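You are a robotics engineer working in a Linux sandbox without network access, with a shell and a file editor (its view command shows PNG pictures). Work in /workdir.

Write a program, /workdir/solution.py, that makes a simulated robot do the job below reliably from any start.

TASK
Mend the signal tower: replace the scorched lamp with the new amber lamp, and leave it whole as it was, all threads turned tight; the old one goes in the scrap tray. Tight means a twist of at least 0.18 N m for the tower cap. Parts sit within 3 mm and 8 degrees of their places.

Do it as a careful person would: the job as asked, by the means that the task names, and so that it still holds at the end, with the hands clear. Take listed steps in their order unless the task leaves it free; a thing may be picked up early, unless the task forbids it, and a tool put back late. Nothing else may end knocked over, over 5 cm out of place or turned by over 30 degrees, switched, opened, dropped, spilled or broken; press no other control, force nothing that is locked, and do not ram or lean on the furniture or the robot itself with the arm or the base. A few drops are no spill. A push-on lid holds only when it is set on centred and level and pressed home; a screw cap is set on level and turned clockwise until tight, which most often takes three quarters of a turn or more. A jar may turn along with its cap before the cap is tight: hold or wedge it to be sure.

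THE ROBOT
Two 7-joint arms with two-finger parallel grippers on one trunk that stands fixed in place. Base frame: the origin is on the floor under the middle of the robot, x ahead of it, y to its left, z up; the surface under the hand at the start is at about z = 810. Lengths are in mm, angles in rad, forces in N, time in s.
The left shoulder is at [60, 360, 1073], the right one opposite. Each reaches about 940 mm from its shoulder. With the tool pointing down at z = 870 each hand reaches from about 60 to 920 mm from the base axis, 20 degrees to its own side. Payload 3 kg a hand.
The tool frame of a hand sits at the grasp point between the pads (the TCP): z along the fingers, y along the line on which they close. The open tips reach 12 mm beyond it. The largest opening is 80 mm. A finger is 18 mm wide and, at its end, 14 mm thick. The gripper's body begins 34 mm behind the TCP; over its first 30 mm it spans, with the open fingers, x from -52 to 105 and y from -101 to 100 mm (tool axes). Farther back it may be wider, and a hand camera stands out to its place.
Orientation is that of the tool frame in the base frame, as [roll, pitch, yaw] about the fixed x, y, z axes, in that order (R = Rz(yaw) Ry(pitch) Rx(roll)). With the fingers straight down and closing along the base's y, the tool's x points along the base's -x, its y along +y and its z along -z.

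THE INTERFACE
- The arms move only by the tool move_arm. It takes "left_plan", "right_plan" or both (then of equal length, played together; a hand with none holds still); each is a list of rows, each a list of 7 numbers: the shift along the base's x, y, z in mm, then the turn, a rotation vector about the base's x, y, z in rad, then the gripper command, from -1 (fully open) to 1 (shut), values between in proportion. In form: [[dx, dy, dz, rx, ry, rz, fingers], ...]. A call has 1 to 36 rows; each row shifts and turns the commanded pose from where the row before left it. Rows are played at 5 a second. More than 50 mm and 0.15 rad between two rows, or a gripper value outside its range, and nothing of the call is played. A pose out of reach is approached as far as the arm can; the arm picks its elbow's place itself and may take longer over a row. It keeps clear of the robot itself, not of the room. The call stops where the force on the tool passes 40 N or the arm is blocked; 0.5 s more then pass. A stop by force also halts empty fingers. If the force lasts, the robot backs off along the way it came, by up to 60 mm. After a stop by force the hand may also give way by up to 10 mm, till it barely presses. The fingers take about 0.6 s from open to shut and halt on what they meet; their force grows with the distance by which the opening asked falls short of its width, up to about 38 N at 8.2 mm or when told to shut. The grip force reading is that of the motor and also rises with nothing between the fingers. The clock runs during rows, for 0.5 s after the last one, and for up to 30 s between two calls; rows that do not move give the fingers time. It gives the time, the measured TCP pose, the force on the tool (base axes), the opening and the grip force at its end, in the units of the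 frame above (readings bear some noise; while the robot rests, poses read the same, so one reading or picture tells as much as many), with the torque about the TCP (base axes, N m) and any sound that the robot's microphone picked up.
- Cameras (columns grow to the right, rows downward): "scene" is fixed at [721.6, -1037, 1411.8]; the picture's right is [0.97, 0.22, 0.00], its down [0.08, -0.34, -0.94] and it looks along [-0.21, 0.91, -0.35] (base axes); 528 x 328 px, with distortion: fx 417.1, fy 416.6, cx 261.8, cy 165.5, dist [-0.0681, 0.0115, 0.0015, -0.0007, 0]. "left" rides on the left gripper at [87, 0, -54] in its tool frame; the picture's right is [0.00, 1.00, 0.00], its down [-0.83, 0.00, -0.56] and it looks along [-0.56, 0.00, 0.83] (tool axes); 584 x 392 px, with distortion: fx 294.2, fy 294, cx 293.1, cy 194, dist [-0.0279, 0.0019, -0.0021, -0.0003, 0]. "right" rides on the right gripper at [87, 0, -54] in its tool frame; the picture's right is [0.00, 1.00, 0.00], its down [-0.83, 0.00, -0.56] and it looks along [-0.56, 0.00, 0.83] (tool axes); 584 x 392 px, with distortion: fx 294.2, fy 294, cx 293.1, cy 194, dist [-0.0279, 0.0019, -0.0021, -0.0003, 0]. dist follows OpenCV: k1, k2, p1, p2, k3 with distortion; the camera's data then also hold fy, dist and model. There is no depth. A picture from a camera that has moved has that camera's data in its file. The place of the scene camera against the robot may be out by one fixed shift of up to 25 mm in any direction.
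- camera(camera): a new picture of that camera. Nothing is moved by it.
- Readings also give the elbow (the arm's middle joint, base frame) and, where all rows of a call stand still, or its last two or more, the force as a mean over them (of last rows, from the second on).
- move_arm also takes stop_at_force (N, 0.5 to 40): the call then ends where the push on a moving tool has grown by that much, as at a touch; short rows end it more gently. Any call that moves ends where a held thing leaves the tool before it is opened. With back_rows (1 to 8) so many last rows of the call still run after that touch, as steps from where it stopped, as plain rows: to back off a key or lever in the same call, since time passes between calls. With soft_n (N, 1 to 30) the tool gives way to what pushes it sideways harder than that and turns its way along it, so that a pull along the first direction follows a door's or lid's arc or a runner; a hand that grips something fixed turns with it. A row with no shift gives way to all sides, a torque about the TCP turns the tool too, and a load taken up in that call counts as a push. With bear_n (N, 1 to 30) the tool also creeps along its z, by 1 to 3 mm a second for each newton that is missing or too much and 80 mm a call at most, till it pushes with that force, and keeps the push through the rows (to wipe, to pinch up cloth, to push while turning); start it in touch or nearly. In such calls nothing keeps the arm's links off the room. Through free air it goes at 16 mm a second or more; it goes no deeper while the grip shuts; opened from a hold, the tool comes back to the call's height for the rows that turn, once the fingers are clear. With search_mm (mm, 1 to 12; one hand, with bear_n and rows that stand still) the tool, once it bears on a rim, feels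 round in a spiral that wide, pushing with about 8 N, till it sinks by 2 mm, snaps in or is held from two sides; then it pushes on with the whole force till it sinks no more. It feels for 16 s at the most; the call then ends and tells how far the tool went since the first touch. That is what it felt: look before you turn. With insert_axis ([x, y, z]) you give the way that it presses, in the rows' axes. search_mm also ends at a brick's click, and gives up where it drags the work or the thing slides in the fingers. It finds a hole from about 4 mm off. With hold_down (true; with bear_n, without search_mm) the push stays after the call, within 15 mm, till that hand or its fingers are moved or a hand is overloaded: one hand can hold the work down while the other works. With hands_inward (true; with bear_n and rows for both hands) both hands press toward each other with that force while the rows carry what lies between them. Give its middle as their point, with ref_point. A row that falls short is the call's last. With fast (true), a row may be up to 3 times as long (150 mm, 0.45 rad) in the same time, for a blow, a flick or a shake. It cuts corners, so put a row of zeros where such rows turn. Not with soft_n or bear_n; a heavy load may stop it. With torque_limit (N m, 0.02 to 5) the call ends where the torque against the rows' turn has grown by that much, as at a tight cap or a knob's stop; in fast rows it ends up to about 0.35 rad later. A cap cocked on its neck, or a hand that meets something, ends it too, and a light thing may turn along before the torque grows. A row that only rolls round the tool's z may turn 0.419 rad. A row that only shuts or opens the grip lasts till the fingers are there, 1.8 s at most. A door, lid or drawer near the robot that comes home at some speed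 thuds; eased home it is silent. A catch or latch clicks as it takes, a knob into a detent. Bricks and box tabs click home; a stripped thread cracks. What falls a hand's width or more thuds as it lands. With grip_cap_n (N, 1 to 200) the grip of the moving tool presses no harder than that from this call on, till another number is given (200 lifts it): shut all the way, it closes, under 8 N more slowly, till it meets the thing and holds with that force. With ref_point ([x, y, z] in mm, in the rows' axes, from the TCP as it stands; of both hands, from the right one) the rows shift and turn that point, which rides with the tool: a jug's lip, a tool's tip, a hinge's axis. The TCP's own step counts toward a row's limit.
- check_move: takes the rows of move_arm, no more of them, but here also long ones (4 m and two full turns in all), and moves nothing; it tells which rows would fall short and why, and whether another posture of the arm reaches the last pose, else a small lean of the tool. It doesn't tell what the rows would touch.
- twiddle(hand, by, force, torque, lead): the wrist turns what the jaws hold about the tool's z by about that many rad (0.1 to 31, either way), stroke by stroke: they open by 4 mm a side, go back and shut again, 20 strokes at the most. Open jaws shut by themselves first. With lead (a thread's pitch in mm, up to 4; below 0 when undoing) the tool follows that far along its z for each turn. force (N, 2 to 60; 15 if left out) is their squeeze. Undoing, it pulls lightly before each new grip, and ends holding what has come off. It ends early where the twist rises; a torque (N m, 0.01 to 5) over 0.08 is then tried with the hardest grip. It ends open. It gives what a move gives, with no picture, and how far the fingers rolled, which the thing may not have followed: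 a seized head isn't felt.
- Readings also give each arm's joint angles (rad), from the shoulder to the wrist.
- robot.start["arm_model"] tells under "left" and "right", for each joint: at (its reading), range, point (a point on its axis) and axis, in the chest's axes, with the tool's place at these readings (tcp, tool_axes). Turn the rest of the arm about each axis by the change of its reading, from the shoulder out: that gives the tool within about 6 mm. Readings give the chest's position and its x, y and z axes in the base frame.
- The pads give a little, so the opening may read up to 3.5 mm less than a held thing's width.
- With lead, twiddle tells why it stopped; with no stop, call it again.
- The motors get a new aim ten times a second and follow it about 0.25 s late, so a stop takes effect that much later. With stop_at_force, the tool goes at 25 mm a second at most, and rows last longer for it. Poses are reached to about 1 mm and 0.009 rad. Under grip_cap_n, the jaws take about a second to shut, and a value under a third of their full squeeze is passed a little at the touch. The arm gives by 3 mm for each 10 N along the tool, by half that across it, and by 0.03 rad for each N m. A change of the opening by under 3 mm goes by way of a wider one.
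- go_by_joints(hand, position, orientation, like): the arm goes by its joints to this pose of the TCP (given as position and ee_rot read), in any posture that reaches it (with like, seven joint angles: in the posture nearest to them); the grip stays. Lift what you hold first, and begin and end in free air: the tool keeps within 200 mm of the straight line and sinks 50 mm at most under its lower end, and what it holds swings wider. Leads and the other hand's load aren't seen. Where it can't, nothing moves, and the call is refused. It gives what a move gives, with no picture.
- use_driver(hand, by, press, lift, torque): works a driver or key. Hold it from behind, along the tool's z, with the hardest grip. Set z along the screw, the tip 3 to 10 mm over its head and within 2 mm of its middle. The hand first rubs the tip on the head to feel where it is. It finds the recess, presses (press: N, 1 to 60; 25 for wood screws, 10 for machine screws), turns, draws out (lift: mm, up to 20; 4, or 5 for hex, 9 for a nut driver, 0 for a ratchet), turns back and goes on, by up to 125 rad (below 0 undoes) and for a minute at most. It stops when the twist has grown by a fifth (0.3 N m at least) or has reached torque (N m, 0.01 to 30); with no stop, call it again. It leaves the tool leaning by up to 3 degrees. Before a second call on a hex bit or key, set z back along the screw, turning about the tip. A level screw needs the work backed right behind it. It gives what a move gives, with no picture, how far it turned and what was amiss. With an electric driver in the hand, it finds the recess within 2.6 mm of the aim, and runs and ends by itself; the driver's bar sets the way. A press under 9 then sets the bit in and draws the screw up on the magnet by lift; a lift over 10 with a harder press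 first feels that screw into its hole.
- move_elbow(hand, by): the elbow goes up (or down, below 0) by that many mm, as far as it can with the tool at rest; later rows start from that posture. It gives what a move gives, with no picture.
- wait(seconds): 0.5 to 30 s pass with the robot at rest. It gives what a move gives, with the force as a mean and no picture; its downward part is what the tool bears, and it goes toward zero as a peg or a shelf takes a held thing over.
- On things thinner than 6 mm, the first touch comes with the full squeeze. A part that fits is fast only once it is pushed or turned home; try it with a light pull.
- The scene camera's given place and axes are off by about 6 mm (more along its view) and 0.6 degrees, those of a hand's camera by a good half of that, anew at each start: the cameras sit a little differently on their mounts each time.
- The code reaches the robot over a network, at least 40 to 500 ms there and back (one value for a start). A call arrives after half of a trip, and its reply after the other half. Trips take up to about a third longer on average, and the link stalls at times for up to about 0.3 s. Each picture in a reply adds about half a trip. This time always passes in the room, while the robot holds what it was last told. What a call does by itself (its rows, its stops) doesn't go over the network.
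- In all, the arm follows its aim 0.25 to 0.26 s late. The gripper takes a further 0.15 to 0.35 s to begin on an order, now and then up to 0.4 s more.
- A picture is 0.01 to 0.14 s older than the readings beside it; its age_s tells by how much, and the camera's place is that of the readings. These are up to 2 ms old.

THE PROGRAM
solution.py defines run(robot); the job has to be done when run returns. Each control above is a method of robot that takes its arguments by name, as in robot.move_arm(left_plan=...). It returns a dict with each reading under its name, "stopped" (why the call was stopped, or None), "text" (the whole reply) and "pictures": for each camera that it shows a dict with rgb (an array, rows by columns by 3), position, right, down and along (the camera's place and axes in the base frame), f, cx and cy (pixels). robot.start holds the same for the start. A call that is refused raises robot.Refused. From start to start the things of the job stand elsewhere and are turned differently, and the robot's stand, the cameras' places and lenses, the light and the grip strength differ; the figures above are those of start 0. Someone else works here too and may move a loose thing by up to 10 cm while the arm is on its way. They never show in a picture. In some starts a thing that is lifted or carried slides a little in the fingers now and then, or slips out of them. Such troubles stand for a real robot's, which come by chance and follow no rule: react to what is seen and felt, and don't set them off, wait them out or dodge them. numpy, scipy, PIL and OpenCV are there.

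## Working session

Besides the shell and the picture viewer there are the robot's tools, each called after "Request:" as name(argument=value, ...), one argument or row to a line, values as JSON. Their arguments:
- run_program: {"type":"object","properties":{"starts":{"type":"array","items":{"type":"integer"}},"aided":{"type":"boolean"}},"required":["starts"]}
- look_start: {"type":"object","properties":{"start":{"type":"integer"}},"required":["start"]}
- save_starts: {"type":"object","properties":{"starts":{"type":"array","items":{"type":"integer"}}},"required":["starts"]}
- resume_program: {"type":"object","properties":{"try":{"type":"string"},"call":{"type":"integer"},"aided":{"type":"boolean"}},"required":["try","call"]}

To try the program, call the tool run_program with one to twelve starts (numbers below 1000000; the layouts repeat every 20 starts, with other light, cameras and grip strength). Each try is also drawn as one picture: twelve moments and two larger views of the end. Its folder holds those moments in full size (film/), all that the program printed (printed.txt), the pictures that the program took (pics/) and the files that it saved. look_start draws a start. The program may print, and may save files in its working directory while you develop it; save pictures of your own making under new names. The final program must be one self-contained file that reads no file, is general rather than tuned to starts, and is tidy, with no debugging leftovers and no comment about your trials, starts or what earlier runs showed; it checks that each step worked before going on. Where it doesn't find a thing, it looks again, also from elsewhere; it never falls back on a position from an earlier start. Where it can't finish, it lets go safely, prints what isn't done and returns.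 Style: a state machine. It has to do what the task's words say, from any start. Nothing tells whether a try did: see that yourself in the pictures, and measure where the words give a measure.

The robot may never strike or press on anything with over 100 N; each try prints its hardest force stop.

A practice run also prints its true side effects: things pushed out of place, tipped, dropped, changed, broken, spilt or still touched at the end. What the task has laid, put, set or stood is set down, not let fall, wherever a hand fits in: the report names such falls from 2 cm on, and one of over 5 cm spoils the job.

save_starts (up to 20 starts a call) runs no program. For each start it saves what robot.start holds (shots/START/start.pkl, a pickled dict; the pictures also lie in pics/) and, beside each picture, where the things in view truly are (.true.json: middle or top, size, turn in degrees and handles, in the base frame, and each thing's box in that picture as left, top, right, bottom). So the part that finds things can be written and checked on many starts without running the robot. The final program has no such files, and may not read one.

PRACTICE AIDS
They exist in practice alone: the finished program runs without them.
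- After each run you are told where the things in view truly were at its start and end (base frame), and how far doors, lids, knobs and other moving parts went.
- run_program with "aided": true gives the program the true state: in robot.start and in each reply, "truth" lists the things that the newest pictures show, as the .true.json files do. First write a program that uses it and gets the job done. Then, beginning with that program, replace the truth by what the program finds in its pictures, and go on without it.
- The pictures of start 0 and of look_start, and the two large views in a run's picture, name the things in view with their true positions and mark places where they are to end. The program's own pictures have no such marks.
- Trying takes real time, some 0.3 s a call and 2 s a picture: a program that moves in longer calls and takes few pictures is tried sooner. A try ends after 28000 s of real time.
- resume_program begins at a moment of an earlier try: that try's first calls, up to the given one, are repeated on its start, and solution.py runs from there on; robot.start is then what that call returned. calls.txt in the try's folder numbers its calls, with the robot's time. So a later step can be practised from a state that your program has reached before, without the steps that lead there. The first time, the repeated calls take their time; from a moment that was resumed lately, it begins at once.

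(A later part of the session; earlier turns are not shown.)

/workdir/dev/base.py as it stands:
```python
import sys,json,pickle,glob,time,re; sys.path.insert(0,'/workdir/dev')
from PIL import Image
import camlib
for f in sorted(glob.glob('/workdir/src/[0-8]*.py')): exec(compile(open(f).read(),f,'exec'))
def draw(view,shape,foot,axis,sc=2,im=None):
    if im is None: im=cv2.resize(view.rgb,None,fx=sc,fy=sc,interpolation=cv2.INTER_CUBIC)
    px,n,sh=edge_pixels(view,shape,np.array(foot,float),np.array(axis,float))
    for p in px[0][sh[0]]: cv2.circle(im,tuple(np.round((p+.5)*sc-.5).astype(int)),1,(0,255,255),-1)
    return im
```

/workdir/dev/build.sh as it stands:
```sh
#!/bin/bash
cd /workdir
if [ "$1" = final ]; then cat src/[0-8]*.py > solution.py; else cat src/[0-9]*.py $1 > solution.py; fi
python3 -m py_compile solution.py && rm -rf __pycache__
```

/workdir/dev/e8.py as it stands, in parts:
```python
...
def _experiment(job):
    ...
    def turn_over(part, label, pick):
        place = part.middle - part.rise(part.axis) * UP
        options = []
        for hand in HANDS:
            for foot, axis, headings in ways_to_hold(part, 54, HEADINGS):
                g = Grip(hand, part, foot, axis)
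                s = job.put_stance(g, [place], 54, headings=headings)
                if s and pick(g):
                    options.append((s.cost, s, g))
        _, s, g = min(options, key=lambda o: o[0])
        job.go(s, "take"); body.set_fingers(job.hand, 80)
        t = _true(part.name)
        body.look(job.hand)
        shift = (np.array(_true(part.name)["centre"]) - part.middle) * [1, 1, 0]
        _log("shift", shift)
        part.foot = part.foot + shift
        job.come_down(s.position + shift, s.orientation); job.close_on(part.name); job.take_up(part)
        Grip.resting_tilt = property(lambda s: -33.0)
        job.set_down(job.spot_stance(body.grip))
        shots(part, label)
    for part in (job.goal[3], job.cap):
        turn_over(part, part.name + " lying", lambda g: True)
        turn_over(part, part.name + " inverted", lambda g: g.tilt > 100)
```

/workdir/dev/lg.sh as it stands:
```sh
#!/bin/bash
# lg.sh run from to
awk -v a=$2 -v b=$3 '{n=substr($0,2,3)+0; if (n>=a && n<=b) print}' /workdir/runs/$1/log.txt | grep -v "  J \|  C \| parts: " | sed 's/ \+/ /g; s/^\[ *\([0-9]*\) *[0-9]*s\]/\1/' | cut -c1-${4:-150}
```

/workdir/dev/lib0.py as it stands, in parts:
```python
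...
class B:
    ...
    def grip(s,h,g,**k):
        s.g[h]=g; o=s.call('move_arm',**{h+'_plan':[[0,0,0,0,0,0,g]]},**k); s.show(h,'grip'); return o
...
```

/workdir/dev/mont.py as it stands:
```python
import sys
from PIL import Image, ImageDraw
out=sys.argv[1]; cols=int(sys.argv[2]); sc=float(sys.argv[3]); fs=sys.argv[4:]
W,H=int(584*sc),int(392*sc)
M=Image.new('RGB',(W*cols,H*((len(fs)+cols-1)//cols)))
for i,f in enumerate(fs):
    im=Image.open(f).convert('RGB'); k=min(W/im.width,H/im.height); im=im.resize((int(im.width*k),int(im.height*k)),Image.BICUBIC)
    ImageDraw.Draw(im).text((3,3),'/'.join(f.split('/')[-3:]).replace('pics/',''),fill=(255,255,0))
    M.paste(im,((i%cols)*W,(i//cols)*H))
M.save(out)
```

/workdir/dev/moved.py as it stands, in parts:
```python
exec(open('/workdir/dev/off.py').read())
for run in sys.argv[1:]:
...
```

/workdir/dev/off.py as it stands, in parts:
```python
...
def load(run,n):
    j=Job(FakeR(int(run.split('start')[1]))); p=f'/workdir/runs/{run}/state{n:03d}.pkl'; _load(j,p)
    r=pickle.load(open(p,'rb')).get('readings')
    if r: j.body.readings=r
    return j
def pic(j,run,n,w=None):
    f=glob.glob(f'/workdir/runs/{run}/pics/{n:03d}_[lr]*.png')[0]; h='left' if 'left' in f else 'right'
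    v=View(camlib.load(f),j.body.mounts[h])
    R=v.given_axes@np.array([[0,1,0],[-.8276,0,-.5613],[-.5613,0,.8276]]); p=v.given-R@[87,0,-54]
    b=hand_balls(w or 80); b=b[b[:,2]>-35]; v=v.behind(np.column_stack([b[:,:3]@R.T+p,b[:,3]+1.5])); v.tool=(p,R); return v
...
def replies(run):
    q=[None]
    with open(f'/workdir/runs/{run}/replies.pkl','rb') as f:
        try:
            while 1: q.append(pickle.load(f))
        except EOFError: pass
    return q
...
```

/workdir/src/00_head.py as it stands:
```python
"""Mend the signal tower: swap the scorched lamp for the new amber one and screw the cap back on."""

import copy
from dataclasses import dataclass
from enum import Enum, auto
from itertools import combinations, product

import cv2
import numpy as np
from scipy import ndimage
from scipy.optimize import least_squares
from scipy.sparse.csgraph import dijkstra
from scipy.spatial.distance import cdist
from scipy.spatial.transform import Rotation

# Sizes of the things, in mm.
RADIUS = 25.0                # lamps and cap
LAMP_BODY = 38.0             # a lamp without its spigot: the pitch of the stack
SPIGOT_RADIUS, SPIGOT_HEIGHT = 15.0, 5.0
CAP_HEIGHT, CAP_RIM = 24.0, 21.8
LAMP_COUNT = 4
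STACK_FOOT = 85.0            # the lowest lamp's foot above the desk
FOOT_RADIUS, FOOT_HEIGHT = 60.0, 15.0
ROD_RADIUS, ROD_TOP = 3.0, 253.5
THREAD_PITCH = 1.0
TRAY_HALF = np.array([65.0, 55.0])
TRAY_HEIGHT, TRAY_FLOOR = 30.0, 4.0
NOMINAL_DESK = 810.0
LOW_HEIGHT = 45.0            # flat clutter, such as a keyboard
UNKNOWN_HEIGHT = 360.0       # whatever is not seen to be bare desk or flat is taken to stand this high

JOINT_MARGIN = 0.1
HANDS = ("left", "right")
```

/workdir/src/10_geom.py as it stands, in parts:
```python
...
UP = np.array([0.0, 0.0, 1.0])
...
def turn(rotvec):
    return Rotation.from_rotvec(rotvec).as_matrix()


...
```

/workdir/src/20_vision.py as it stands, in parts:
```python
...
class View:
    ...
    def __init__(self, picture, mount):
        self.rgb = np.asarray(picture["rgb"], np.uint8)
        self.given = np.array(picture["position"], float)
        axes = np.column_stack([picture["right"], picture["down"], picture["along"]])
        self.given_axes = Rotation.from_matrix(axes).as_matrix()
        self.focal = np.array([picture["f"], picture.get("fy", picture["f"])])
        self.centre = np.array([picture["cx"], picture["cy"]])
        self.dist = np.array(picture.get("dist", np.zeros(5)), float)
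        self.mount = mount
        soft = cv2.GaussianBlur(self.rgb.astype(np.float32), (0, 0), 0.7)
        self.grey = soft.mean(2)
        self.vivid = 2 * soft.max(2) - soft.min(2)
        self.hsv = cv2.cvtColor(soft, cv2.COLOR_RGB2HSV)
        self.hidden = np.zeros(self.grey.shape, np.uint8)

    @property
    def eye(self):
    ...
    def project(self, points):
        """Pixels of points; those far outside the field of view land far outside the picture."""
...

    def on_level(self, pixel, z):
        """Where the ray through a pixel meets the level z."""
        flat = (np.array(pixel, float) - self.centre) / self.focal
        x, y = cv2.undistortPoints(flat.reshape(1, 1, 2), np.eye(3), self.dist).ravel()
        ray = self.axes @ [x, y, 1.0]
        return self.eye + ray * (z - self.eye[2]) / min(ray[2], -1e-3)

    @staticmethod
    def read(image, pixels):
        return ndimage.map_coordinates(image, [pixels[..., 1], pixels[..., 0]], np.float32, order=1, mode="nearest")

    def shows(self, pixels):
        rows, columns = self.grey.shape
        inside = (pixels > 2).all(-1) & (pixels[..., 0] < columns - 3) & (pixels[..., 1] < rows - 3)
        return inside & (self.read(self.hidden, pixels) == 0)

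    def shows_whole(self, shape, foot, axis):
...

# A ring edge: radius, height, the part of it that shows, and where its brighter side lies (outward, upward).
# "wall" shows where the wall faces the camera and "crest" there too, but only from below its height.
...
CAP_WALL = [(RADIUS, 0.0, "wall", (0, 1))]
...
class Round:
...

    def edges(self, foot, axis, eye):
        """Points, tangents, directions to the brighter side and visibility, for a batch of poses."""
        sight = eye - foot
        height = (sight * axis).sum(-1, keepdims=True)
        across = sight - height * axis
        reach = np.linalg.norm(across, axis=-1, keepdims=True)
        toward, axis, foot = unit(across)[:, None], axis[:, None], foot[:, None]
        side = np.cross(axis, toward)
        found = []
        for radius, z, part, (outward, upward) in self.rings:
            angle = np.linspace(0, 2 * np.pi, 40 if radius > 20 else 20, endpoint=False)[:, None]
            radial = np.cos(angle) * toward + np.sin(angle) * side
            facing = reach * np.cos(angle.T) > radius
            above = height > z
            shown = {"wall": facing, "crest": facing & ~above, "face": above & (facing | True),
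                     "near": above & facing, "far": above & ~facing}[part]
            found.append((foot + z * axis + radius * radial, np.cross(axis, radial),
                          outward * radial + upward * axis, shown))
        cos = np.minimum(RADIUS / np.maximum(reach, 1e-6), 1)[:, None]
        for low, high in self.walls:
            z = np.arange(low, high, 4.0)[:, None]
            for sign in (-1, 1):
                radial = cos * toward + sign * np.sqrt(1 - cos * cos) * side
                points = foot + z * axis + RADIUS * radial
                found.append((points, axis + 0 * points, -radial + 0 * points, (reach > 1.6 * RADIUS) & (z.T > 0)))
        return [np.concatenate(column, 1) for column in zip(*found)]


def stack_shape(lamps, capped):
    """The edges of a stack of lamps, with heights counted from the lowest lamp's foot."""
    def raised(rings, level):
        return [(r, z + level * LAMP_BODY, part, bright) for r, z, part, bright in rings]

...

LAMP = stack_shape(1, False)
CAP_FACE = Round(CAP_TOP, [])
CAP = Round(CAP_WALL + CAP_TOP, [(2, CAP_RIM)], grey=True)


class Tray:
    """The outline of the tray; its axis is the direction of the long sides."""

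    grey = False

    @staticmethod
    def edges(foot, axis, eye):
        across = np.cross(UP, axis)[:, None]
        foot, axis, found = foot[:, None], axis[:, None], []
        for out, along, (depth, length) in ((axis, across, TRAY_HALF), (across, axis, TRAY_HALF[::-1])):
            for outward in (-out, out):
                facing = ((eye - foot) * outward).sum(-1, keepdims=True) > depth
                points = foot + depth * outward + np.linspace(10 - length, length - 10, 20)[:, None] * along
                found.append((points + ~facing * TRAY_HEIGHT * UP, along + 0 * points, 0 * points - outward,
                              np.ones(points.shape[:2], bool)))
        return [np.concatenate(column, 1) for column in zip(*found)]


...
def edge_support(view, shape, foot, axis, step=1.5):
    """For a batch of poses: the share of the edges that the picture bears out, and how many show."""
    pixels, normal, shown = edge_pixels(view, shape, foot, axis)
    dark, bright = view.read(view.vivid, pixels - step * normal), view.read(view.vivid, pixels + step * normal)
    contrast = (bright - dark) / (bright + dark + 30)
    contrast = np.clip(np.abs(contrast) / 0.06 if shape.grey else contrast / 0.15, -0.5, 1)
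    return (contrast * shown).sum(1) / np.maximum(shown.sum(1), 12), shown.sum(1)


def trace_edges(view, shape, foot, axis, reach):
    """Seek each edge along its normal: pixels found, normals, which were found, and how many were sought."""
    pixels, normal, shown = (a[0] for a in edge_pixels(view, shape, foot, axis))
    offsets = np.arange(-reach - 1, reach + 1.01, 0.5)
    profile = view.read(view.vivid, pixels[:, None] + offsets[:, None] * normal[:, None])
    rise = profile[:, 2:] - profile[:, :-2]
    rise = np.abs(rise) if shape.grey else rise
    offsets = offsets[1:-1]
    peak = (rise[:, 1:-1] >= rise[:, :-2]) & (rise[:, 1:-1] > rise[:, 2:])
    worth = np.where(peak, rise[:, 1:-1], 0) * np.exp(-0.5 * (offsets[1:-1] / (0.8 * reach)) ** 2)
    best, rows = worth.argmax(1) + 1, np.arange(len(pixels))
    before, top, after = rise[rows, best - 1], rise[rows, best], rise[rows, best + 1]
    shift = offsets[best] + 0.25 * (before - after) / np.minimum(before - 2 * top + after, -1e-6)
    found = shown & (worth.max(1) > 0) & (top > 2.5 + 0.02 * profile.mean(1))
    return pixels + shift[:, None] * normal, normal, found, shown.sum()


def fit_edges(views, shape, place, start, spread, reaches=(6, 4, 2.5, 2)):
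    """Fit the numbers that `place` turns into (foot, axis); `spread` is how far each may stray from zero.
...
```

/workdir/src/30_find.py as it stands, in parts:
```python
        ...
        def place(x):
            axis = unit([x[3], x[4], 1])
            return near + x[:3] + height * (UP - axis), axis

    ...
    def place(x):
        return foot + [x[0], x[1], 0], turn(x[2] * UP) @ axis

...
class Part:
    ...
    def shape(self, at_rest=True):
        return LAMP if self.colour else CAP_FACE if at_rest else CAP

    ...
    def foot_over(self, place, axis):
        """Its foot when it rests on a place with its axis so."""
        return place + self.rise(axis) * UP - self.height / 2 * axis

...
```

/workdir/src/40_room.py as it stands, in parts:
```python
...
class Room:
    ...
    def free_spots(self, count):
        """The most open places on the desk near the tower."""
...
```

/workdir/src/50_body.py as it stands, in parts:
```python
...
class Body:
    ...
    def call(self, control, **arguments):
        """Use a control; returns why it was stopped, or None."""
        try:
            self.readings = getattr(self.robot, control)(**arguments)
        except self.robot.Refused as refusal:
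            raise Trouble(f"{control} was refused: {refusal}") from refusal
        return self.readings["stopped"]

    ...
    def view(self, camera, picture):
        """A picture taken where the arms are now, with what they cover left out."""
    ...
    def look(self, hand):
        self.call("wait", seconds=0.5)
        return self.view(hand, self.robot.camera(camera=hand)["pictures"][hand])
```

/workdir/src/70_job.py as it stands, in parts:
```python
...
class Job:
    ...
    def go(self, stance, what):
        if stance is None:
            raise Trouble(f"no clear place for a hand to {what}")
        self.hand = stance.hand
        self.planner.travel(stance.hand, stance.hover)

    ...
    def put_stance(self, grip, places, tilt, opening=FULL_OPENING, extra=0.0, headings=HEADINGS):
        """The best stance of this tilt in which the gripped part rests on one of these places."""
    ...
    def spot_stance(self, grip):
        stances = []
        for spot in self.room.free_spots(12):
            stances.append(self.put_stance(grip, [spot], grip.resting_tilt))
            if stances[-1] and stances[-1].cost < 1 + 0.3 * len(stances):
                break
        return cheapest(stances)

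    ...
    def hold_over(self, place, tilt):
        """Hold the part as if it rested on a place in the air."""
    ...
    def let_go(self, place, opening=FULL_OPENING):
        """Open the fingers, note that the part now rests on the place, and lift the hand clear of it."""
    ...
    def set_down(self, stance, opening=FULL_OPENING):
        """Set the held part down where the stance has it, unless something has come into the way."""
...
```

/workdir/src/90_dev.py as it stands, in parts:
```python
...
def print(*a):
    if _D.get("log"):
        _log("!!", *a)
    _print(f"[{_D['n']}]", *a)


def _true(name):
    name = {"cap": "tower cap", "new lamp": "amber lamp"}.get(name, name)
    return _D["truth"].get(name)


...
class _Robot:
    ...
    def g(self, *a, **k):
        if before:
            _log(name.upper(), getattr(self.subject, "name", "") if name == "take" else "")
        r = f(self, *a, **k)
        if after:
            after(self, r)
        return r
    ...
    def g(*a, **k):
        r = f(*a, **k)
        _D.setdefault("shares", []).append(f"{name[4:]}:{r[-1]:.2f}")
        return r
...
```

Request:
resume_program(
  try="016_start5",
  call=109,
  aided=true,
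)

```text
start 5: the program ran to its end; ended at 525 s after 109 calls; force stops 0; side effects: st cap is still touched; picture: runs/017_start5/film.png
truly, at the start (base frame, mm): blue lamp middle [630.0, 80.0, 916.0], turned -90.0 degrees; green lamp middle [630.0, 80.0, 954.0], turned -90.0 degrees; amber lamp middle [724.0, 109.0, 831.0], turned -74.0 degrees; red lamp middle [630.0, 80.0, 1030.0], turned -90.0 degrees; tower cap middle [630.0, 80.0, 1059.0], turned -90.0 degrees; scorched lamp middle [630.0, 80.0, 992.0], turned -90.0 degrees; scrap tray top [650.0, -150.0, 814.0], turned -93.0 degrees; scrap tray middle [650.0, -150.0, 825.0], turned -93.0 degrees; near mouse wheel middle [850.0, 214.0, 1142.0], turned to 0.0 degrees (shut 0.0, open 360.0)
truly, at the end (base frame, mm): 
truly, parts that move: near mouse wheel turns from 0 (shut) to 360 (open) degrees: 0 at the start, 0 to 0 on the way, 0 at the end; near computer button slides from 0 (shut) to 2 (open) mm: -0 at the start, -0 to -0 on the way, -0 at the end; stabiliser button slides from 0 (shut) to 2 (open) mm: -0 at the start, -0 to -0 on the way, -0 at the end
[218] Traceback (most recent call last):
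  File "solution.py", line 1893, in run
    _experiment(job) if "_experiment" in globals() else job.run()
    ~~~~~~~~~~~^^^^^
  File "solution.py", line 1928, in _experiment
    turn_over(part, part.name + " inverted", lambda g: g.tilt > 100)
    ~~~~~~~~~^^^^^^^^^^^^^^^^^^^^^^^^^^^^^^^^^^^^^^^^^^^^^^^^^^^^^^^
  File "solution.py", line 1922, in turn_over
    job.come_down(s.position + shift, s.orientation); job.close_on(part.name); job.take_up(part)
                                                      ~~~~~~~~~~~~^^^^^^^^^^^
  File "solution.py", line 1365, in close_on
    raise Trouble(f"the fingers didn't close on the {name}")
<run_path>.Trouble: the fingers didn't close on the cap

[218] END mended False troubles 0 t real 594
```

```bash
cd /workdir; dev/lg.sh 017_start5 0 999 170 | grep -v "go look" | sed "s/'//g; s/{name.*centre/centre/; s/size.*yaw/yaw/" | grep -v "M . 1 \[" ; python3 dev/mont.py dev/m.png 4 0.62 $(ls runs/017_start5/pics/*.png | tail -19 | head -16)
```

```text
109 go take left h50 t54 cost 0.44
116 shift [ 0. -0.4 -0. ]
118 M l 3 [ -1.1 0.2 -59.1] r0.00 -> [512.0, -25.6, 840.0] F [-0.4, -0.3, -0.3] Mz 0.0 w 79.7 stop_a=6.0 
121 M l 3 [ 0. 0. 60.] r0.00 -> [513.8, -24.6, 897.3] F [-0.3, 0.5, -1.1] Mz 0.03 w 48.7 
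121 go set a part down left h160 t-33 cost 0.62
126 grip [-22.1 0. 15.1] tilt 53.7 err [-1.3 0.3 0.7] tilt 86.8/87 held:0.84
129 M l 19 [ 0. 0. -55.4] r0.00 -> [508.4, -22.7, 835.4] F [-0.4, -0.4, 1.2] Mz 0.03 w 48.7 stop_a=3.0 in row 19 (left hand): the force on the tool changed by as much as 
129 gap -1.0
131 M l 3 [ 0. 0. 60.] r0.00 -> [507.5, -21.6, 893.9] F [0.5, 0.8, 0.6] Mz -0.02 w 79.3 stop_a=6.0 
139 SHOT red lamp lying centre: [514.0, -26.0, 834.0], yaw: 70.0, tilt: 90, foot_top_z: [799.0, 870.0]} [513.4 -2
145 SHOT red lamp lying centre: [514.0, -26.0, 834.0], yaw: 70.0, tilt: 90, foot_top_z: [799.0, 870.0]} [513.4 -2
148 SHOT red lamp lying centre: [514.0, -26.0, 834.0], yaw: 70.0, tilt: 90, foot_top_z: [799.0, 870.0]} [513.4 -2
148 go take right h160 t54 cost 2.91
154 shift [ 0.6 -1.5 -0. ]
156 M r 3 [ -0.6 0.1 -60.8] r0.00 -> [513.2, -25.5, 834.0] F [0.1, 0.2, 1.0] Mz 0.01 w 79.7 stop_a=6.0 
159 M r 3 [ 0. 0. 60.] r0.00 -> [512.7, -27.0, 894.4] F [-0.5, -0.1, -0.8] Mz 0.06 w 48.4 
159 go set a part down right h-80 t-33 cost 0.56
163 grip [-13.1 0. -17.3] tilt 144.0 err [ 0.1 -2. 0.4] tilt 177.0/177 held:0.39
165 M r 19 [ 0. 0. -54.7] r0.00 -> [512.7, -24.6, 831.8] F [-0.7, -0.7, -0.7] Mz -0.01 w 48.4 stop_a=3.0 in row 19 (right hand): the force on the tool changed by as much 
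165 gap -1.7
167 M r 3 [ 0. 0. 60.] r0.00 -> [512.1, -24.8, 891.5] F [1.8, -0.7, 0.8] Mz 0.03 w 80.0 stop_a=6.0 
174 SHOT red lamp inverted centre: [512.0, -23.0, 832.0], yaw: -125.0, tilt: 177, foot_top_z: [809.0, 856.0]} [51
177 SHOT red lamp inverted centre: [512.0, -23.0, 832.0], yaw: -125.0, tilt: 177, foot_top_z: [809.0, 856.0]} [51
180 SHOT red lamp inverted centre: [512.0, -23.0, 832.0], yaw: -125.0, tilt: 177, foot_top_z: [809.0, 856.0]} [51
180 go take left h-130 t54 cost 0.91
184 shift [-0.4 -0.7 -0. ]
186 M l 3 [ 0.3 0. -59.9] r0.01 -> [535.7, 216.3, 826.5] F [0.0, -0.9, -0.8] Mz 0.01 w 79.3 stop_a=6.0 
188 M l 3 [ 0. 0. 60.] r0.00 -> [534.3, 217.1, 887.8] F [0.7, -0.6, -0.2] Mz -0.02 w 49.5 
188 go set a part down left h50 t-33 cost 0.35
191 grip [-14.2 0. 9.3] tilt 54.0 err [20.2 11.2 74.3] tilt 87.0/0 held:0.42
193 M l 19 [ 0. 0. -54.9] r0.00 -> [559.1, 231.5, 834.6] F [0.6, 0.2, -0.2] Mz 0.0 w 49.5 stop_a=3.0 in row 19 (left hand): the force on the tool changed by as much as wa
193 gap -1.3
195 M l 3 [ 0. 0. 60.] r0.00 -> [558.4, 230.4, 893.9] F [-0.3, 0.1, -0.2] Mz 0.0 w 80.1 stop_a=6.0 
200 SHOT cap lying centre: [536.0, 217.0, 822.0], yaw: -1.0, tilt: 0, foot_top_z: [810.0, 834.0]} [555.9 227.7 8
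205 SHOT cap lying centre: [536.0, 217.0, 822.0], yaw: -1.0, tilt: 0, foot_top_z: [810.0, 834.0]} [555.9 227.7 8
210 SHOT cap lying centre: [536.0, 217.0, 822.0], yaw: -1.0, tilt: 0, foot_top_z: [810.0, 834.0]} [555.9 227.7 8
210 go take left h50 t54 cost 1.09
214 shift [-19.9 -10.7 -0. ]
216 M l 3 [ -0.9 1. -57.8] r0.00 -> [535.2, 217.0, 837.0] F [-0.4, 1.3, 0.2] Mz 0.05 w 80.1 stop_a=6.0 
218 !! Traceback (most recent call last):
 File "solution.py", line 1893, in run
 _experiment(job) if "_experiment" in globals() else job.run()
 ~~~~~~~~~~~^^^^^
 File "solution.py", line 1928, in _experiment
 turn_over(part, part.name + " inverted", lambda g: g.tilt > 100)
 ~~~~~~~~~^^^^^^^^^^^^^^^^^^^^^^^^^^^^^^^^^^^^^^^^^^^^^^^^^^^^^^^
 File "solution.py", line 1922, in turn_over
 job.come_down(s.position + shift, s.orientation); job.close_on(part.name); job.take_up(part)
 ~~~~~~~~~~~~^^^^^^^^^^^
 File "solution.py", line 1365, in close_on
 raise Trouble(f"the fingers didnt close on the {name}")
<run_path>.Trouble: the fingers didnt close on the cap

218 !! END mended False troubles 0 t real 594
```

View /workdir/dev/m.png

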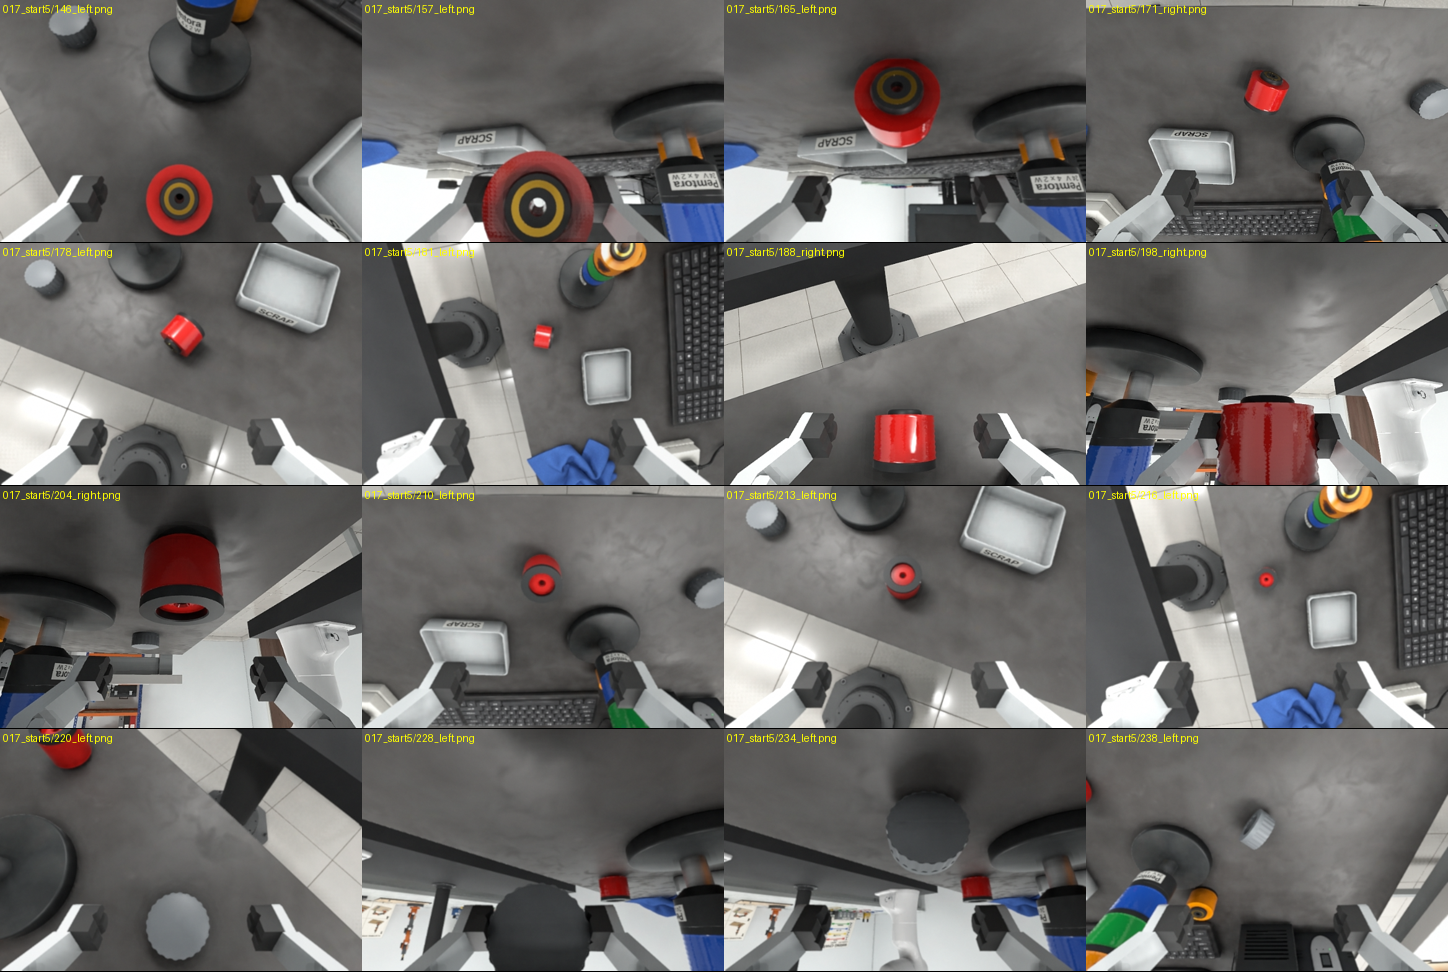

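```bash
cd /workdir; grep "SHOT cap lying" runs/017_start5/log.txt | tail -1 | cut -c100-400; python3 - <<'EOF'
exec(open('/workdir/dev/off.py').read())
q=replies('017_start5')
for i in (79,82,86,91,96,101): print(i+109,q[i][0],[(t['name'],t.get('centre'),t.get('tilt')) for t in q[i][2].get('truth',[])])
EOF
```

```text
.0, 24.0], 'yaw': -1.0, 'tilt': 0, 'foot_top_z': [810.0, 834.0]} [555.9 227.7 835.9] [0.6 0.8 0. ]
[0] 188 move_arm []
[0] 191 camera []
[0] 195 move_arm []
[0] 200 camera []
[0] 205 camera []
[0] 210 camera []
```

```bash
cd /workdir; python3 - <<'EOF'
s=open('dev/e8.py').read()
s=s.replace('''        shift = (np.array(_true(part.name)["centre"]) - part.middle) * [1, 1, 0]''','''        shift = 0 * UP''')
a=s.index("    for part in (job.goal[3], job.cap):")
s=s[:a]+'''    body.call("wait", seconds=0.5)
    red, cap = job.goal[3], job.cap
    red.axis = -UP; red.foot = red.foot_over(np.array([512, -23, 810.9]), red.axis)
    cap.axis = np.array([np.cos(np.radians(50)), np.sin(np.radians(50)), 0]); cap.foot = cap.foot_over(np.array([555.9, 227.7, 810.9]), cap.axis)
    turn_over(cap, "cap inverted", lambda g: g.tilt > 100)
'''
open('dev/e9.py','w').write(s)
EOF
dev/build.sh dev/e9.py
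```

```text
(no output)
```

Request:
resume_program(
  try="017_start5",
  call=210,
  aided=true,
)

```text
start 5: the program ran to its end; ended at 523 s after 9 calls; force stops 0; side effects: st cap is still touched; picture: runs/018_start5/film.png
truly, at the start (base frame, mm): blue lamp middle [630.0, 80.0, 916.0], turned -90.0 degrees; green lamp middle [630.0, 80.0, 954.0], turned -90.0 degrees; amber lamp middle [724.0, 109.0, 831.0], turned -74.0 degrees; red lamp middle [630.0, 80.0, 1030.0], turned -90.0 degrees; tower cap middle [630.0, 80.0, 1059.0], turned -90.0 degrees; scorched lamp middle [630.0, 80.0, 992.0], turned -90.0 degrees; scrap tray top [650.0, -150.0, 814.0], turned -93.0 degrees; scrap tray middle [650.0, -150.0, 825.0], turned -93.0 degrees; near mouse wheel middle [850.0, 214.0, 1142.0], turned to 0.0 degrees (shut 0.0, open 360.0)
truly, at the end (base frame, mm): blue lamp middle [630.0, 80.0, 917.0], turned -91.0 degrees; green lamp middle [630.0, 80.0, 954.0], turned -91.0 degrees; amber lamp middle [724.0, 109.0, 831.0], turned -74.0 degrees; red lamp middle [511.0, -23.0, 831.0], turned -124.0 degrees; tower cap middle [554.0, 226.0, 896.0], turned 148.0 degrees; scorched lamp middle [630.0, 80.0, 992.0], turned -91.0 degrees; scrap tray top [650.0, -150.0, 814.0], turned -93.0 degrees; signal tower base middle [630.0, 80.0, 937.0], turned -91.0 degrees; near mouse middle [868.0, 237.0, 1137.0], turned -128.0 degrees; scrap tray middle [650.0, -150.0, 825.0], turned -93.0 degrees; corner jig middle [864.0, 545.0, 901.0], turned -90.0 degrees; voltage stabiliser middle [970.0, 348.0, 858.0], turned -90.0 degrees
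truly, parts that move: near mouse wheel turns from 0 (shut) to 360 (open) degrees: 0 at the start, 0 to 0 on the way, 0 at the end; near computer button slides from 0 (shut) to 2 (open) mm: -0 at the start, -0 to -0 on the way, -0 at the end; stabiliser button slides from 0 (shut) to 2 (open) mm: -0 at the start, -0 to -0 on the way, -0 at the end
[118] Traceback (most recent call last):
  File "solution.py", line 1893, in run
    _experiment(job) if "_experiment" in globals() else job.run()
    ~~~~~~~~~~~^^^^^
  File "solution.py", line 1930, in _experiment
    turn_over(cap, "cap inverted", lambda g: g.tilt > 100)
    ~~~~~~~~~^^^^^^^^^^^^^^^^^^^^^^^^^^^^^^^^^^^^^^^^^^^^^
  File "solution.py", line 1924, in turn_over
    job.set_down(job.spot_stance(body.grip))
    ~~~~~~~~~~~~^^^^^^^^^^^^^^^^^^^^^^^^^^^^
  File "solution.py", line 1413, in set_down
    place, tray = grip.place(stance.position, stance.orientation), room.tray
                             ^^^^^^^^^^^^^^^
AttributeError: 'NoneType' object has no attribute 'position'

[118] END mended False troubles 0 t real 148
```

```bash
cd /workdir; python3 - <<'EOF'
s=open('dev/e9.py').read()
s=s.replace('''        job.set_down(job.spot_stance(body.grip))
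''','''        st = job.put_stance(body.grip, [p + 12 * UP for p in room.free_spots(4)], -33.0)
        spot = body.grip.place(st.position, st.orientation)
        job.go(st, "drop"); body.look(job.hand); job.hold_over(spot - 2 * UP, -33.0); job.let_go(spot - 12 * UP); body.look(job.hand)
''')
open('dev/e9.py','w').write(s)
EOF
dev/build.sh dev/e9.py
```

```text
(no output)
```

Request:
resume_program(
  try="017_start5",
  call=210,
  aided=true,
)

```text
start 5: the program ran to its end; ended at 570 s after 33 calls; force stops 0; side effects: none; picture: runs/019_start5/film.png
truly, at the start (base frame, mm): blue lamp middle [630.0, 80.0, 916.0], turned -90.0 degrees; green lamp middle [630.0, 80.0, 954.0], turned -90.0 degrees; amber lamp middle [724.0, 109.0, 831.0], turned -74.0 degrees; red lamp middle [630.0, 80.0, 1030.0], turned -90.0 degrees; tower cap middle [630.0, 80.0, 1059.0], turned -90.0 degrees; scorched lamp middle [630.0, 80.0, 992.0], turned -90.0 degrees; scrap tray top [650.0, -150.0, 814.0], turned -93.0 degrees; scrap tray middle [650.0, -150.0, 825.0], turned -93.0 degrees; near mouse wheel middle [850.0, 214.0, 1142.0], turned to 0.0 degrees (shut 0.0, open 360.0)
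truly, at the end (base frame, mm): blue lamp middle [630.0, 80.0, 917.0], turned -91.0 degrees; green lamp middle [630.0, 80.0, 954.0], turned -91.0 degrees; amber lamp middle [724.0, 109.0, 831.0], turned -74.0 degrees; red lamp middle [511.0, -23.0, 831.0], turned -124.0 degrees; tower cap middle [556.0, 224.0, 822.0], turned 71.0 degrees; scorched lamp middle [630.0, 80.0, 992.0], turned -91.0 degrees; scrap tray top [650.0, -150.0, 814.0], turned -93.0 degrees; near mouse middle [868.0, 237.0, 1137.0], turned -128.0 degrees; signal tower base middle [630.0, 80.0, 937.0], turned -91.0 degrees; stabiliser button middle [839.0, 346.0, 879.0], slid to -0.0 (shut 0.0, open 2.0)
truly, parts that move: near mouse wheel turns from 0 (shut) to 360 (open) degrees: 0 at the start, 0 to 0 on the way, 0 at the end; near computer button slides from 0 (shut) to 2 (open) mm: -0 at the start, -0 to -0 on the way, -0 at the end; stabiliser button slides from 0 (shut) to 2 (open) mm: -0 at the start, -0 to -0 on the way, -0 at the end
[142] END mended False troubles 0 t real 91
```

```bash
cd /workdir; grep "SHOT" runs/019_start5/log.txt | cut -c1-260; ls runs/019_start5/pics/*.png; python3 dev/mont.py dev/m.png 3 0.8 $(ls runs/019_start5/pics/*.png | tail -6)
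```

```text
[132   65s] SHOT cap inverted {'name': 'tower cap', 'centre': [556.0, 224.0, 822.0], 'size': [50.0, 50.0, 24.0], 'yaw': 71.0, 'tilt': 180, 'foot_top_z': [810.0, 834.0]} [556.  228.  822.9] [ 0.  0. -1.]
[137   78s] SHOT cap inverted {'name': 'tower cap', 'centre': [556.0, 224.0, 822.0], 'size': [50.0, 50.0, 24.0], 'yaw': 71.0, 'tilt': 180, 'foot_top_z': [810.0, 834.0]} [556.  228.  822.9] [ 0.  0. -1.]
[142   91s] SHOT cap inverted {'name': 'tower cap', 'centre': [556.0, 224.0, 822.0], 'size': [50.0, 50.0, 24.0], 'yaw': 71.0, 'tilt': 180, 'foot_top_z': [810.0, 834.0]} [556.  228.  822.9] [ 0.  0. -1.]
runs/019_start5/pics/251_left.png
runs/019_start5/pics/256_left.png
runs/019_start5/pics/265_left.png
runs/019_start5/pics/272_left.png
runs/019_start5/pics/275_left.png
runs/019_start5/pics/280_right.png
runs/019_start5/pics/286_left.png
```

View /workdir/dev/m.png

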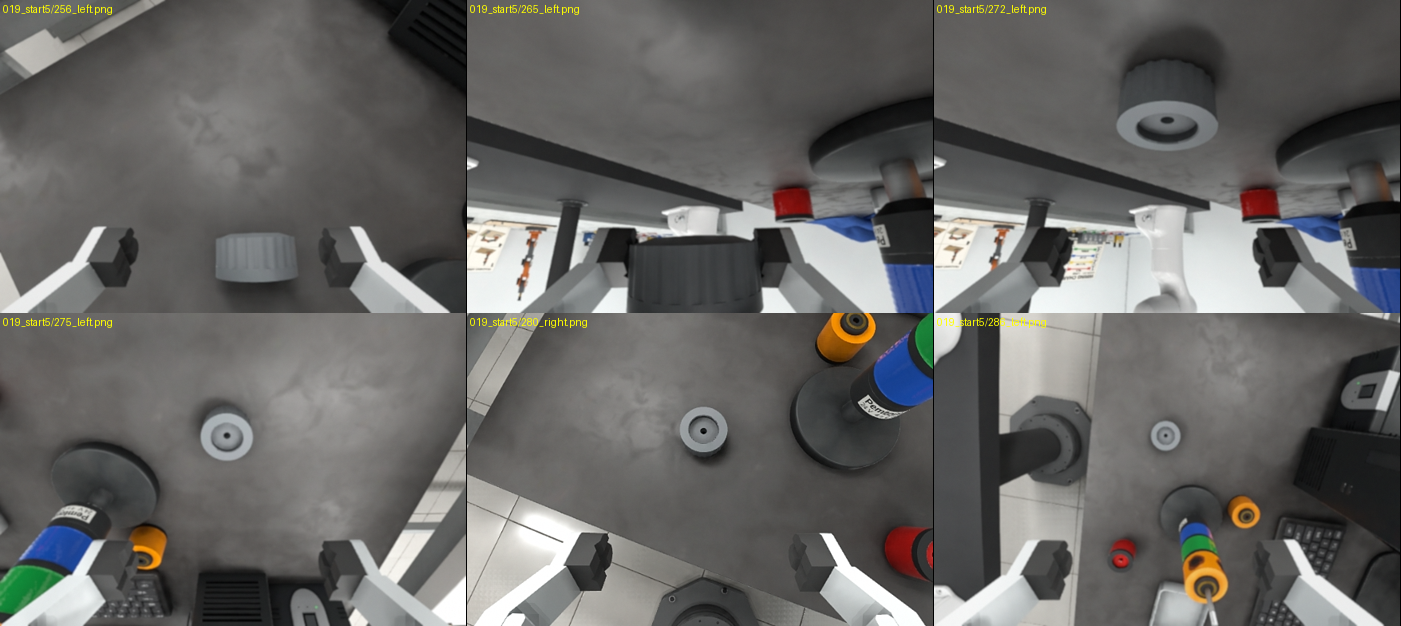

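```bash
cd /workdir; cat > dev/t3.py <<'EOF'
exec(open('/workdir/dev/off.py').read())
fs=['019_start5/pics/256_left','019_start5/pics/272_left','017_start5/pics/238_left','017_start5/pics/234_left','017_start5/pics/181_left']
fs=[f'/workdir/runs/{f}.png' for f in fs]
fs+=sorted(glob.glob('/workdir/runs/017_start5/pics/*.png'))[-3:-1]
for run in ('016_start1','016_start3','016_start6','013_start0','013_start3'):
    L=sorted(glob.glob(f'/workdir/runs/{run}/pics/*.png')); fs.append(L[len(L)//2+1])
ims=[]
for f in fs:
    rgb=np.array(Image.open(f).convert('RGB')); s=cv2.GaussianBlur(rgb.astype(np.float32),(0,0),1.2)
    b=(s[...,2]-s[...,0])/(s.mean(2)+10); b-=np.median(b)
    g=np.clip(128+b*1000,0,255).astype(np.uint8)
    ims.append(cv2.resize(np.hstack([rgb[...,::-1],np.dstack([g]*3)]),None,fx=.45,fy=.45,interpolation=cv2.INTER_AREA))
cv2.imwrite('/workdir/dev/m.png',np.vstack([np.hstack(ims[i:i+3]) for i in range(0,12,3)]))
EOF
python3 dev/t3.py
```

```text
(no output)
```

View /workdir/dev/m.png

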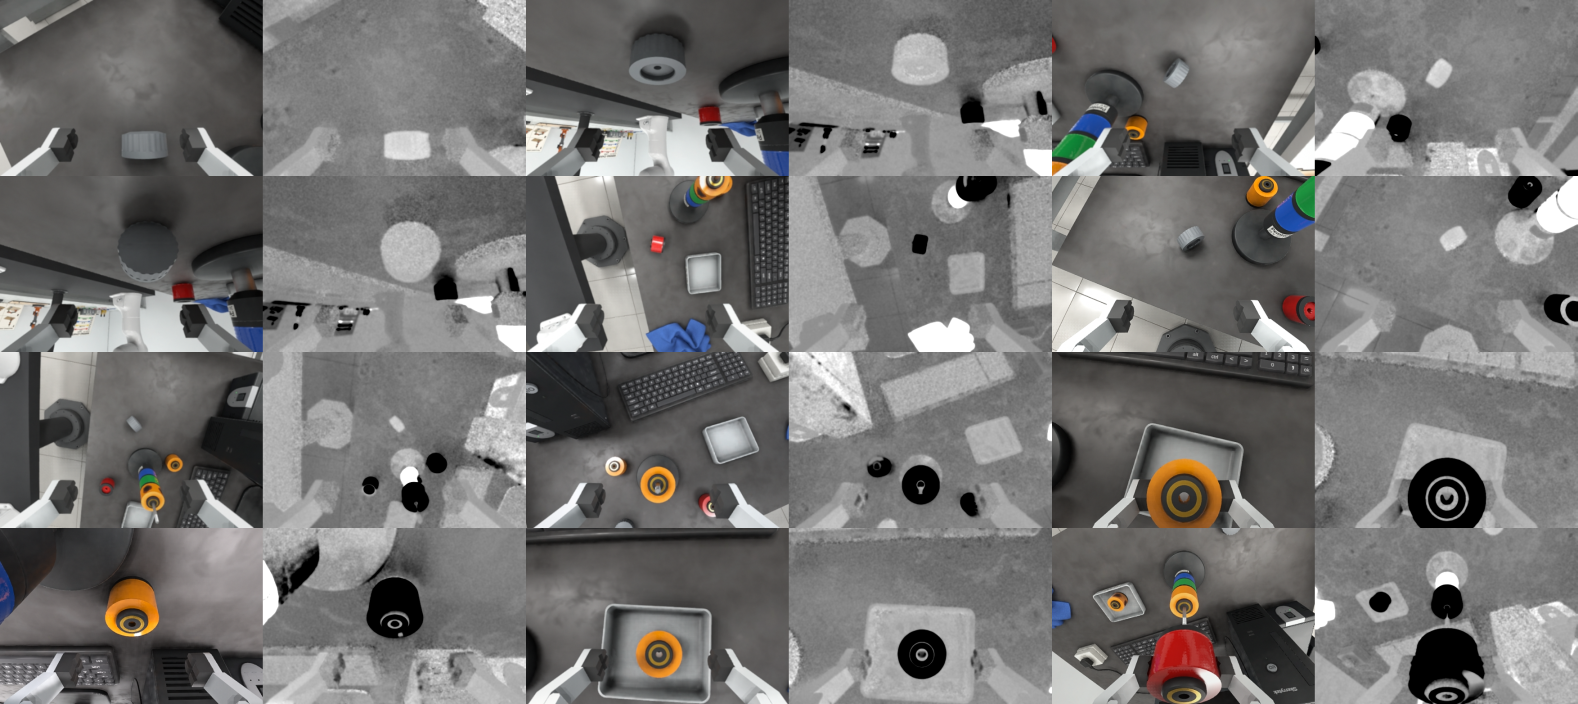

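```bash
cd /workdir; cp -r src /tmp/src_019; python3 - <<'EOF'
def rep(a,b,n=1):
    global s
    assert s.count(a)>=1,(a,s.count(a))
    s=s.replace(a,b)
p='src/20_vision.py'; s=open(p).read()
rep('''        self.hsv = cv2.cvtColor(soft, cv2.COLOR_RGB2HSV)
''','''        self.hsv = cv2.cvtColor(soft, cv2.COLOR_RGB2HSV)
        tint = cv2.GaussianBlur((soft[..., 2] - soft[..., 0]) / (self.grey + 10), (0, 0), 1.0)
        self.bluish = np.clip(60 + 600 * (tint - np.median(tint)), 0, 160)      # the same in light and in shade
''')
a=s.index('    def on_level'); b=s.index('    @staticmethod\n    def read')
s=s[:a]+s[b:]
a=s.index('# A ring edge'); b=s.index('    def edges(self, foot, axis, eye):\n        """Points')
s=s[:a]+'''# A ring edge: radius, height, the end that it belongs to (1: top, -1: bottom), the part of it that shows, and where
# its brighter side lies (outward, upward). "wall" shows where the wall faces the camera, and "crest" too while that
# end is turned away. While the end is in sight "face" shows all round, "near" where the wall does, "far" elsewhere.
LAMP_WALL = [(RADIUS, 5.2, -1, "wall", (0, 1))]
LAMP_JOINT = [(RADIUS, LAMP_BODY - 0.4, 1, "wall", (0, -1))]
LAMP_TOP = [(RADIUS, LAMP_BODY, 1, "far", (-1, 0)),
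            (RADIUS, LAMP_BODY, 1, "crest", (0, -1)),
            (SPIGOT_RADIUS, LAMP_BODY, 1, "near", (1, 0)),
            (SPIGOT_RADIUS, LAMP_BODY + SPIGOT_HEIGHT, 1, "far", (1, 0)),
            (11.1, LAMP_BODY + SPIGOT_HEIGHT, 1, "face", (-1, 0)),
            (7.9, LAMP_BODY + SPIGOT_HEIGHT, 1, "face", (1, 0))]
SOCKET = [(SOCKET_RADIUS, 0.0, -1, "near", (-1, 0)), (SOCKET_RADIUS, SPIGOT_HEIGHT, -1, "far", (-1, 0))]
CAP_TOP = [(RADIUS, CAP_RIM, 1, "face", (-1, 0)), (RADIUS, CAP_RIM, 1, "crest", (0, -1))]
CAP_FOOT = [(RADIUS, 0.0, -1, "face", (-1, 0)), (RADIUS, 0.0, -1, "crest", (0, 1))]


class Round:
    """The edges of a round thing: its rings, and the outline of its walls between pairs of heights.

    They are sought in the named image of a view. A grey thing may be the lighter or the darker side of any edge.
    """

    def __init__(self, rings, walls, image="vivid", grey=False):
        self.rings, self.walls, self.image, self.grey = rings, walls, image, grey

'''+s[b:]
rep('''        for radius, z, part, (outward, upward) in self.rings:
            angle = np.linspace(0, 2 * np.pi, 40 if radius > 20 else 20, endpoint=False)[:, None]''','''        for radius, z, end, part, (outward, upward) in self.rings:
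            angle = np.linspace(0, 2 * np.pi, 40 if radius > SPIGOT_RADIUS else 20, endpoint=False)[:, None]''')
rep('''            above = height > z
            shown = {"wall": facing, "crest": facing & ~above, "face": above & (facing | True),
                     "near": above & facing, "far": above & ~facing}[part]''','''            beyond = end * (height - z) > 0
            shown = {"wall": facing, "crest": facing & ~beyond, "face": beyond & (facing | True),
                     "near": beyond & facing, "far": beyond & ~facing}[part]''')
rep("return [(r, z + level * LAMP_BODY, part, bright) for r, z, part, bright in rings]","return [(radius, z + level * LAMP_BODY, *rest) for radius, z, *rest in rings]")
rep('''LAMP = stack_shape(1, False)
CAP_FACE = Round(CAP_TOP, [])
CAP = Round(CAP_WALL + CAP_TOP, [(2, CAP_RIM)], grey=True)
''','''LAMP = Round(LAMP_WALL + LAMP_TOP + SOCKET, [(8, LAMP_BODY - 2)])
CAP = Round(CAP_FOOT + CAP_TOP, [(2, CAP_RIM)], grey=True)
CAP_OUTLINE = Round([(*ring, part.replace("face", "far"), side) for *ring, part, side in CAP.rings], CAP.walls, "bluish")
''')
rep('''    grey = False

    @staticmethod''','''    image, grey = "vivid", False

    @staticmethod''')
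rep('''    dark, bright = view.read(view.vivid, pixels - step * normal), view.read(view.vivid, pixels + step * normal)
''','''    dark, bright = (view.read(getattr(view, shape.image), pixels + side * step * normal) for side in (-1, 1))
''')
rep("profile = view.read(view.vivid, pixels[:, None]","profile = view.read(getattr(view, shape.image), pixels[:, None]")
open(p,'w').write(s)
p='src/00_head.py'; s=open(p).read()
rep("SPIGOT_RADIUS, SPIGOT_HEIGHT = 15.0, 5.0","SPIGOT_RADIUS, SPIGOT_HEIGHT, SOCKET_RADIUS = 15.0, 5.0, 15.8")
open(p,'w').write(s)
p='src/30_find.py'; s=open(p).read()
rep("return LAMP if self.colour else CAP_FACE if at_rest else CAP","return LAMP if self.colour else CAP_OUTLINE if at_rest else CAP")
open(p,'w').write(s)
EOF
cat > dev/t3.py <<'EOF'
exec(open('/workdir/dev/off.py').read())
j=load('016_start5',109); red,cap=j.goal[3],j.cap
ax=lambda d:np.array([np.cos(np.radians(d)),np.sin(np.radians(d)),0])
L=sorted(int(f.split('/')[-1][:3]) for f in glob.glob('/workdir/runs/017_start5/pics/*.png')); print(L)
cases=[('017_start5',n,red,(514,-26),ax(160)) for n in (165,171,178,188)]+[('017_start5',n,red,(511.5,-23),-UP) for n in (204,210,213,216)]+[('017_start5',n,cap,(556,227.7),ax(50)) for n in (234,238,L[-3],L[-2])]+[('019_start5',n,cap,(556,224),-UP) for n in (272,275,280)]
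ims=[]
for run,n,part,xy,a in cases:
    v=pic(j,run,n); foot=part.foot_over(np.array([*xy,810.5]),a)
    sh=part.shape()
    x,share=fit_edges([v],sh,lambda x:(foot+x[:3],turn(x[3]*UP)@a),np.zeros(4),[5,5,.02,.2])
    f,a2=foot+x[:3],turn(x[3]*UP)@a
    print(n,x,'%.2f'%share,'%.2f %d'%tuple(z[0] for z in edge_support(v,sh,f,a2,2.0)))
    c=v.project(f+part.height/2*a2); R=int(45*294/np.linalg.norm(f-v.eye)); sc=120/R
    im=draw(v,sh,f,a2,sc); im=np.pad(im,((200,200),(200,200),(0,0))); c=(c*sc).astype(int)+200
    ims.append(im[c[1]-120:c[1]+120,c[0]-120:c[0]+120,::-1])
cv2.imwrite('/workdir/dev/m.png',np.vstack([np.hstack(ims[i:i+5]) for i in range(0,15,5)]))
EOF
python3 dev/t3.py
```

```text
[0] [139, 146, 157, 165, 171, 178, 181, 188, 198, 204, 210, 213, 216, 220, 228, 234, 238, 243, 248, 253]
[0] 165 [-0.7 -0.2 -1.2  0. ] 0.89 0.99 114
[0] 171 [ 0.1 -0.1 -0.   0. ] 0.88 0.76 114
[0] 178 [-0.5 -0.4 -0.   0. ] 0.58 0.58 114
[0] 188 [ 0.6 -0.3 -2.4  0. ] 1.00 1.00 52
[0] 204 [ 0.3  0.4 -1.   0. ] 0.76 0.76 88
[0] 210 [-0.2 -1.1 -0.   0. ] 0.92 0.89 88
[0] 213 [-0.1 -1.3 -0.   0. ] 0.90 0.84 88
[0] 216 [ 1.2 -1.5 -0.   0. ] 0.75 0.57 76
[0] 234 [ 2.   2.4 -0.   0.1] 0.04 0.03 50
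[0] 238 [ 12.2 -11.3   0.   -0. ] 0.96 1.00 50
[0] 243 [ 13.  -10.4   0.    0. ] 0.96 1.00 50
[0] 248 [ 12.1 -12.    0.    0. ] 0.70 0.94 50
[0] 272 [ 0.6 -0.2  0.   0. ] 0.92 0.98 50
[0] 275 [ 0.  -1.4  0.   0. ] 0.82 0.95 50
[0] 280 [ 0.6 -0.3  0.   0. ] 0.96 0.94 50
```

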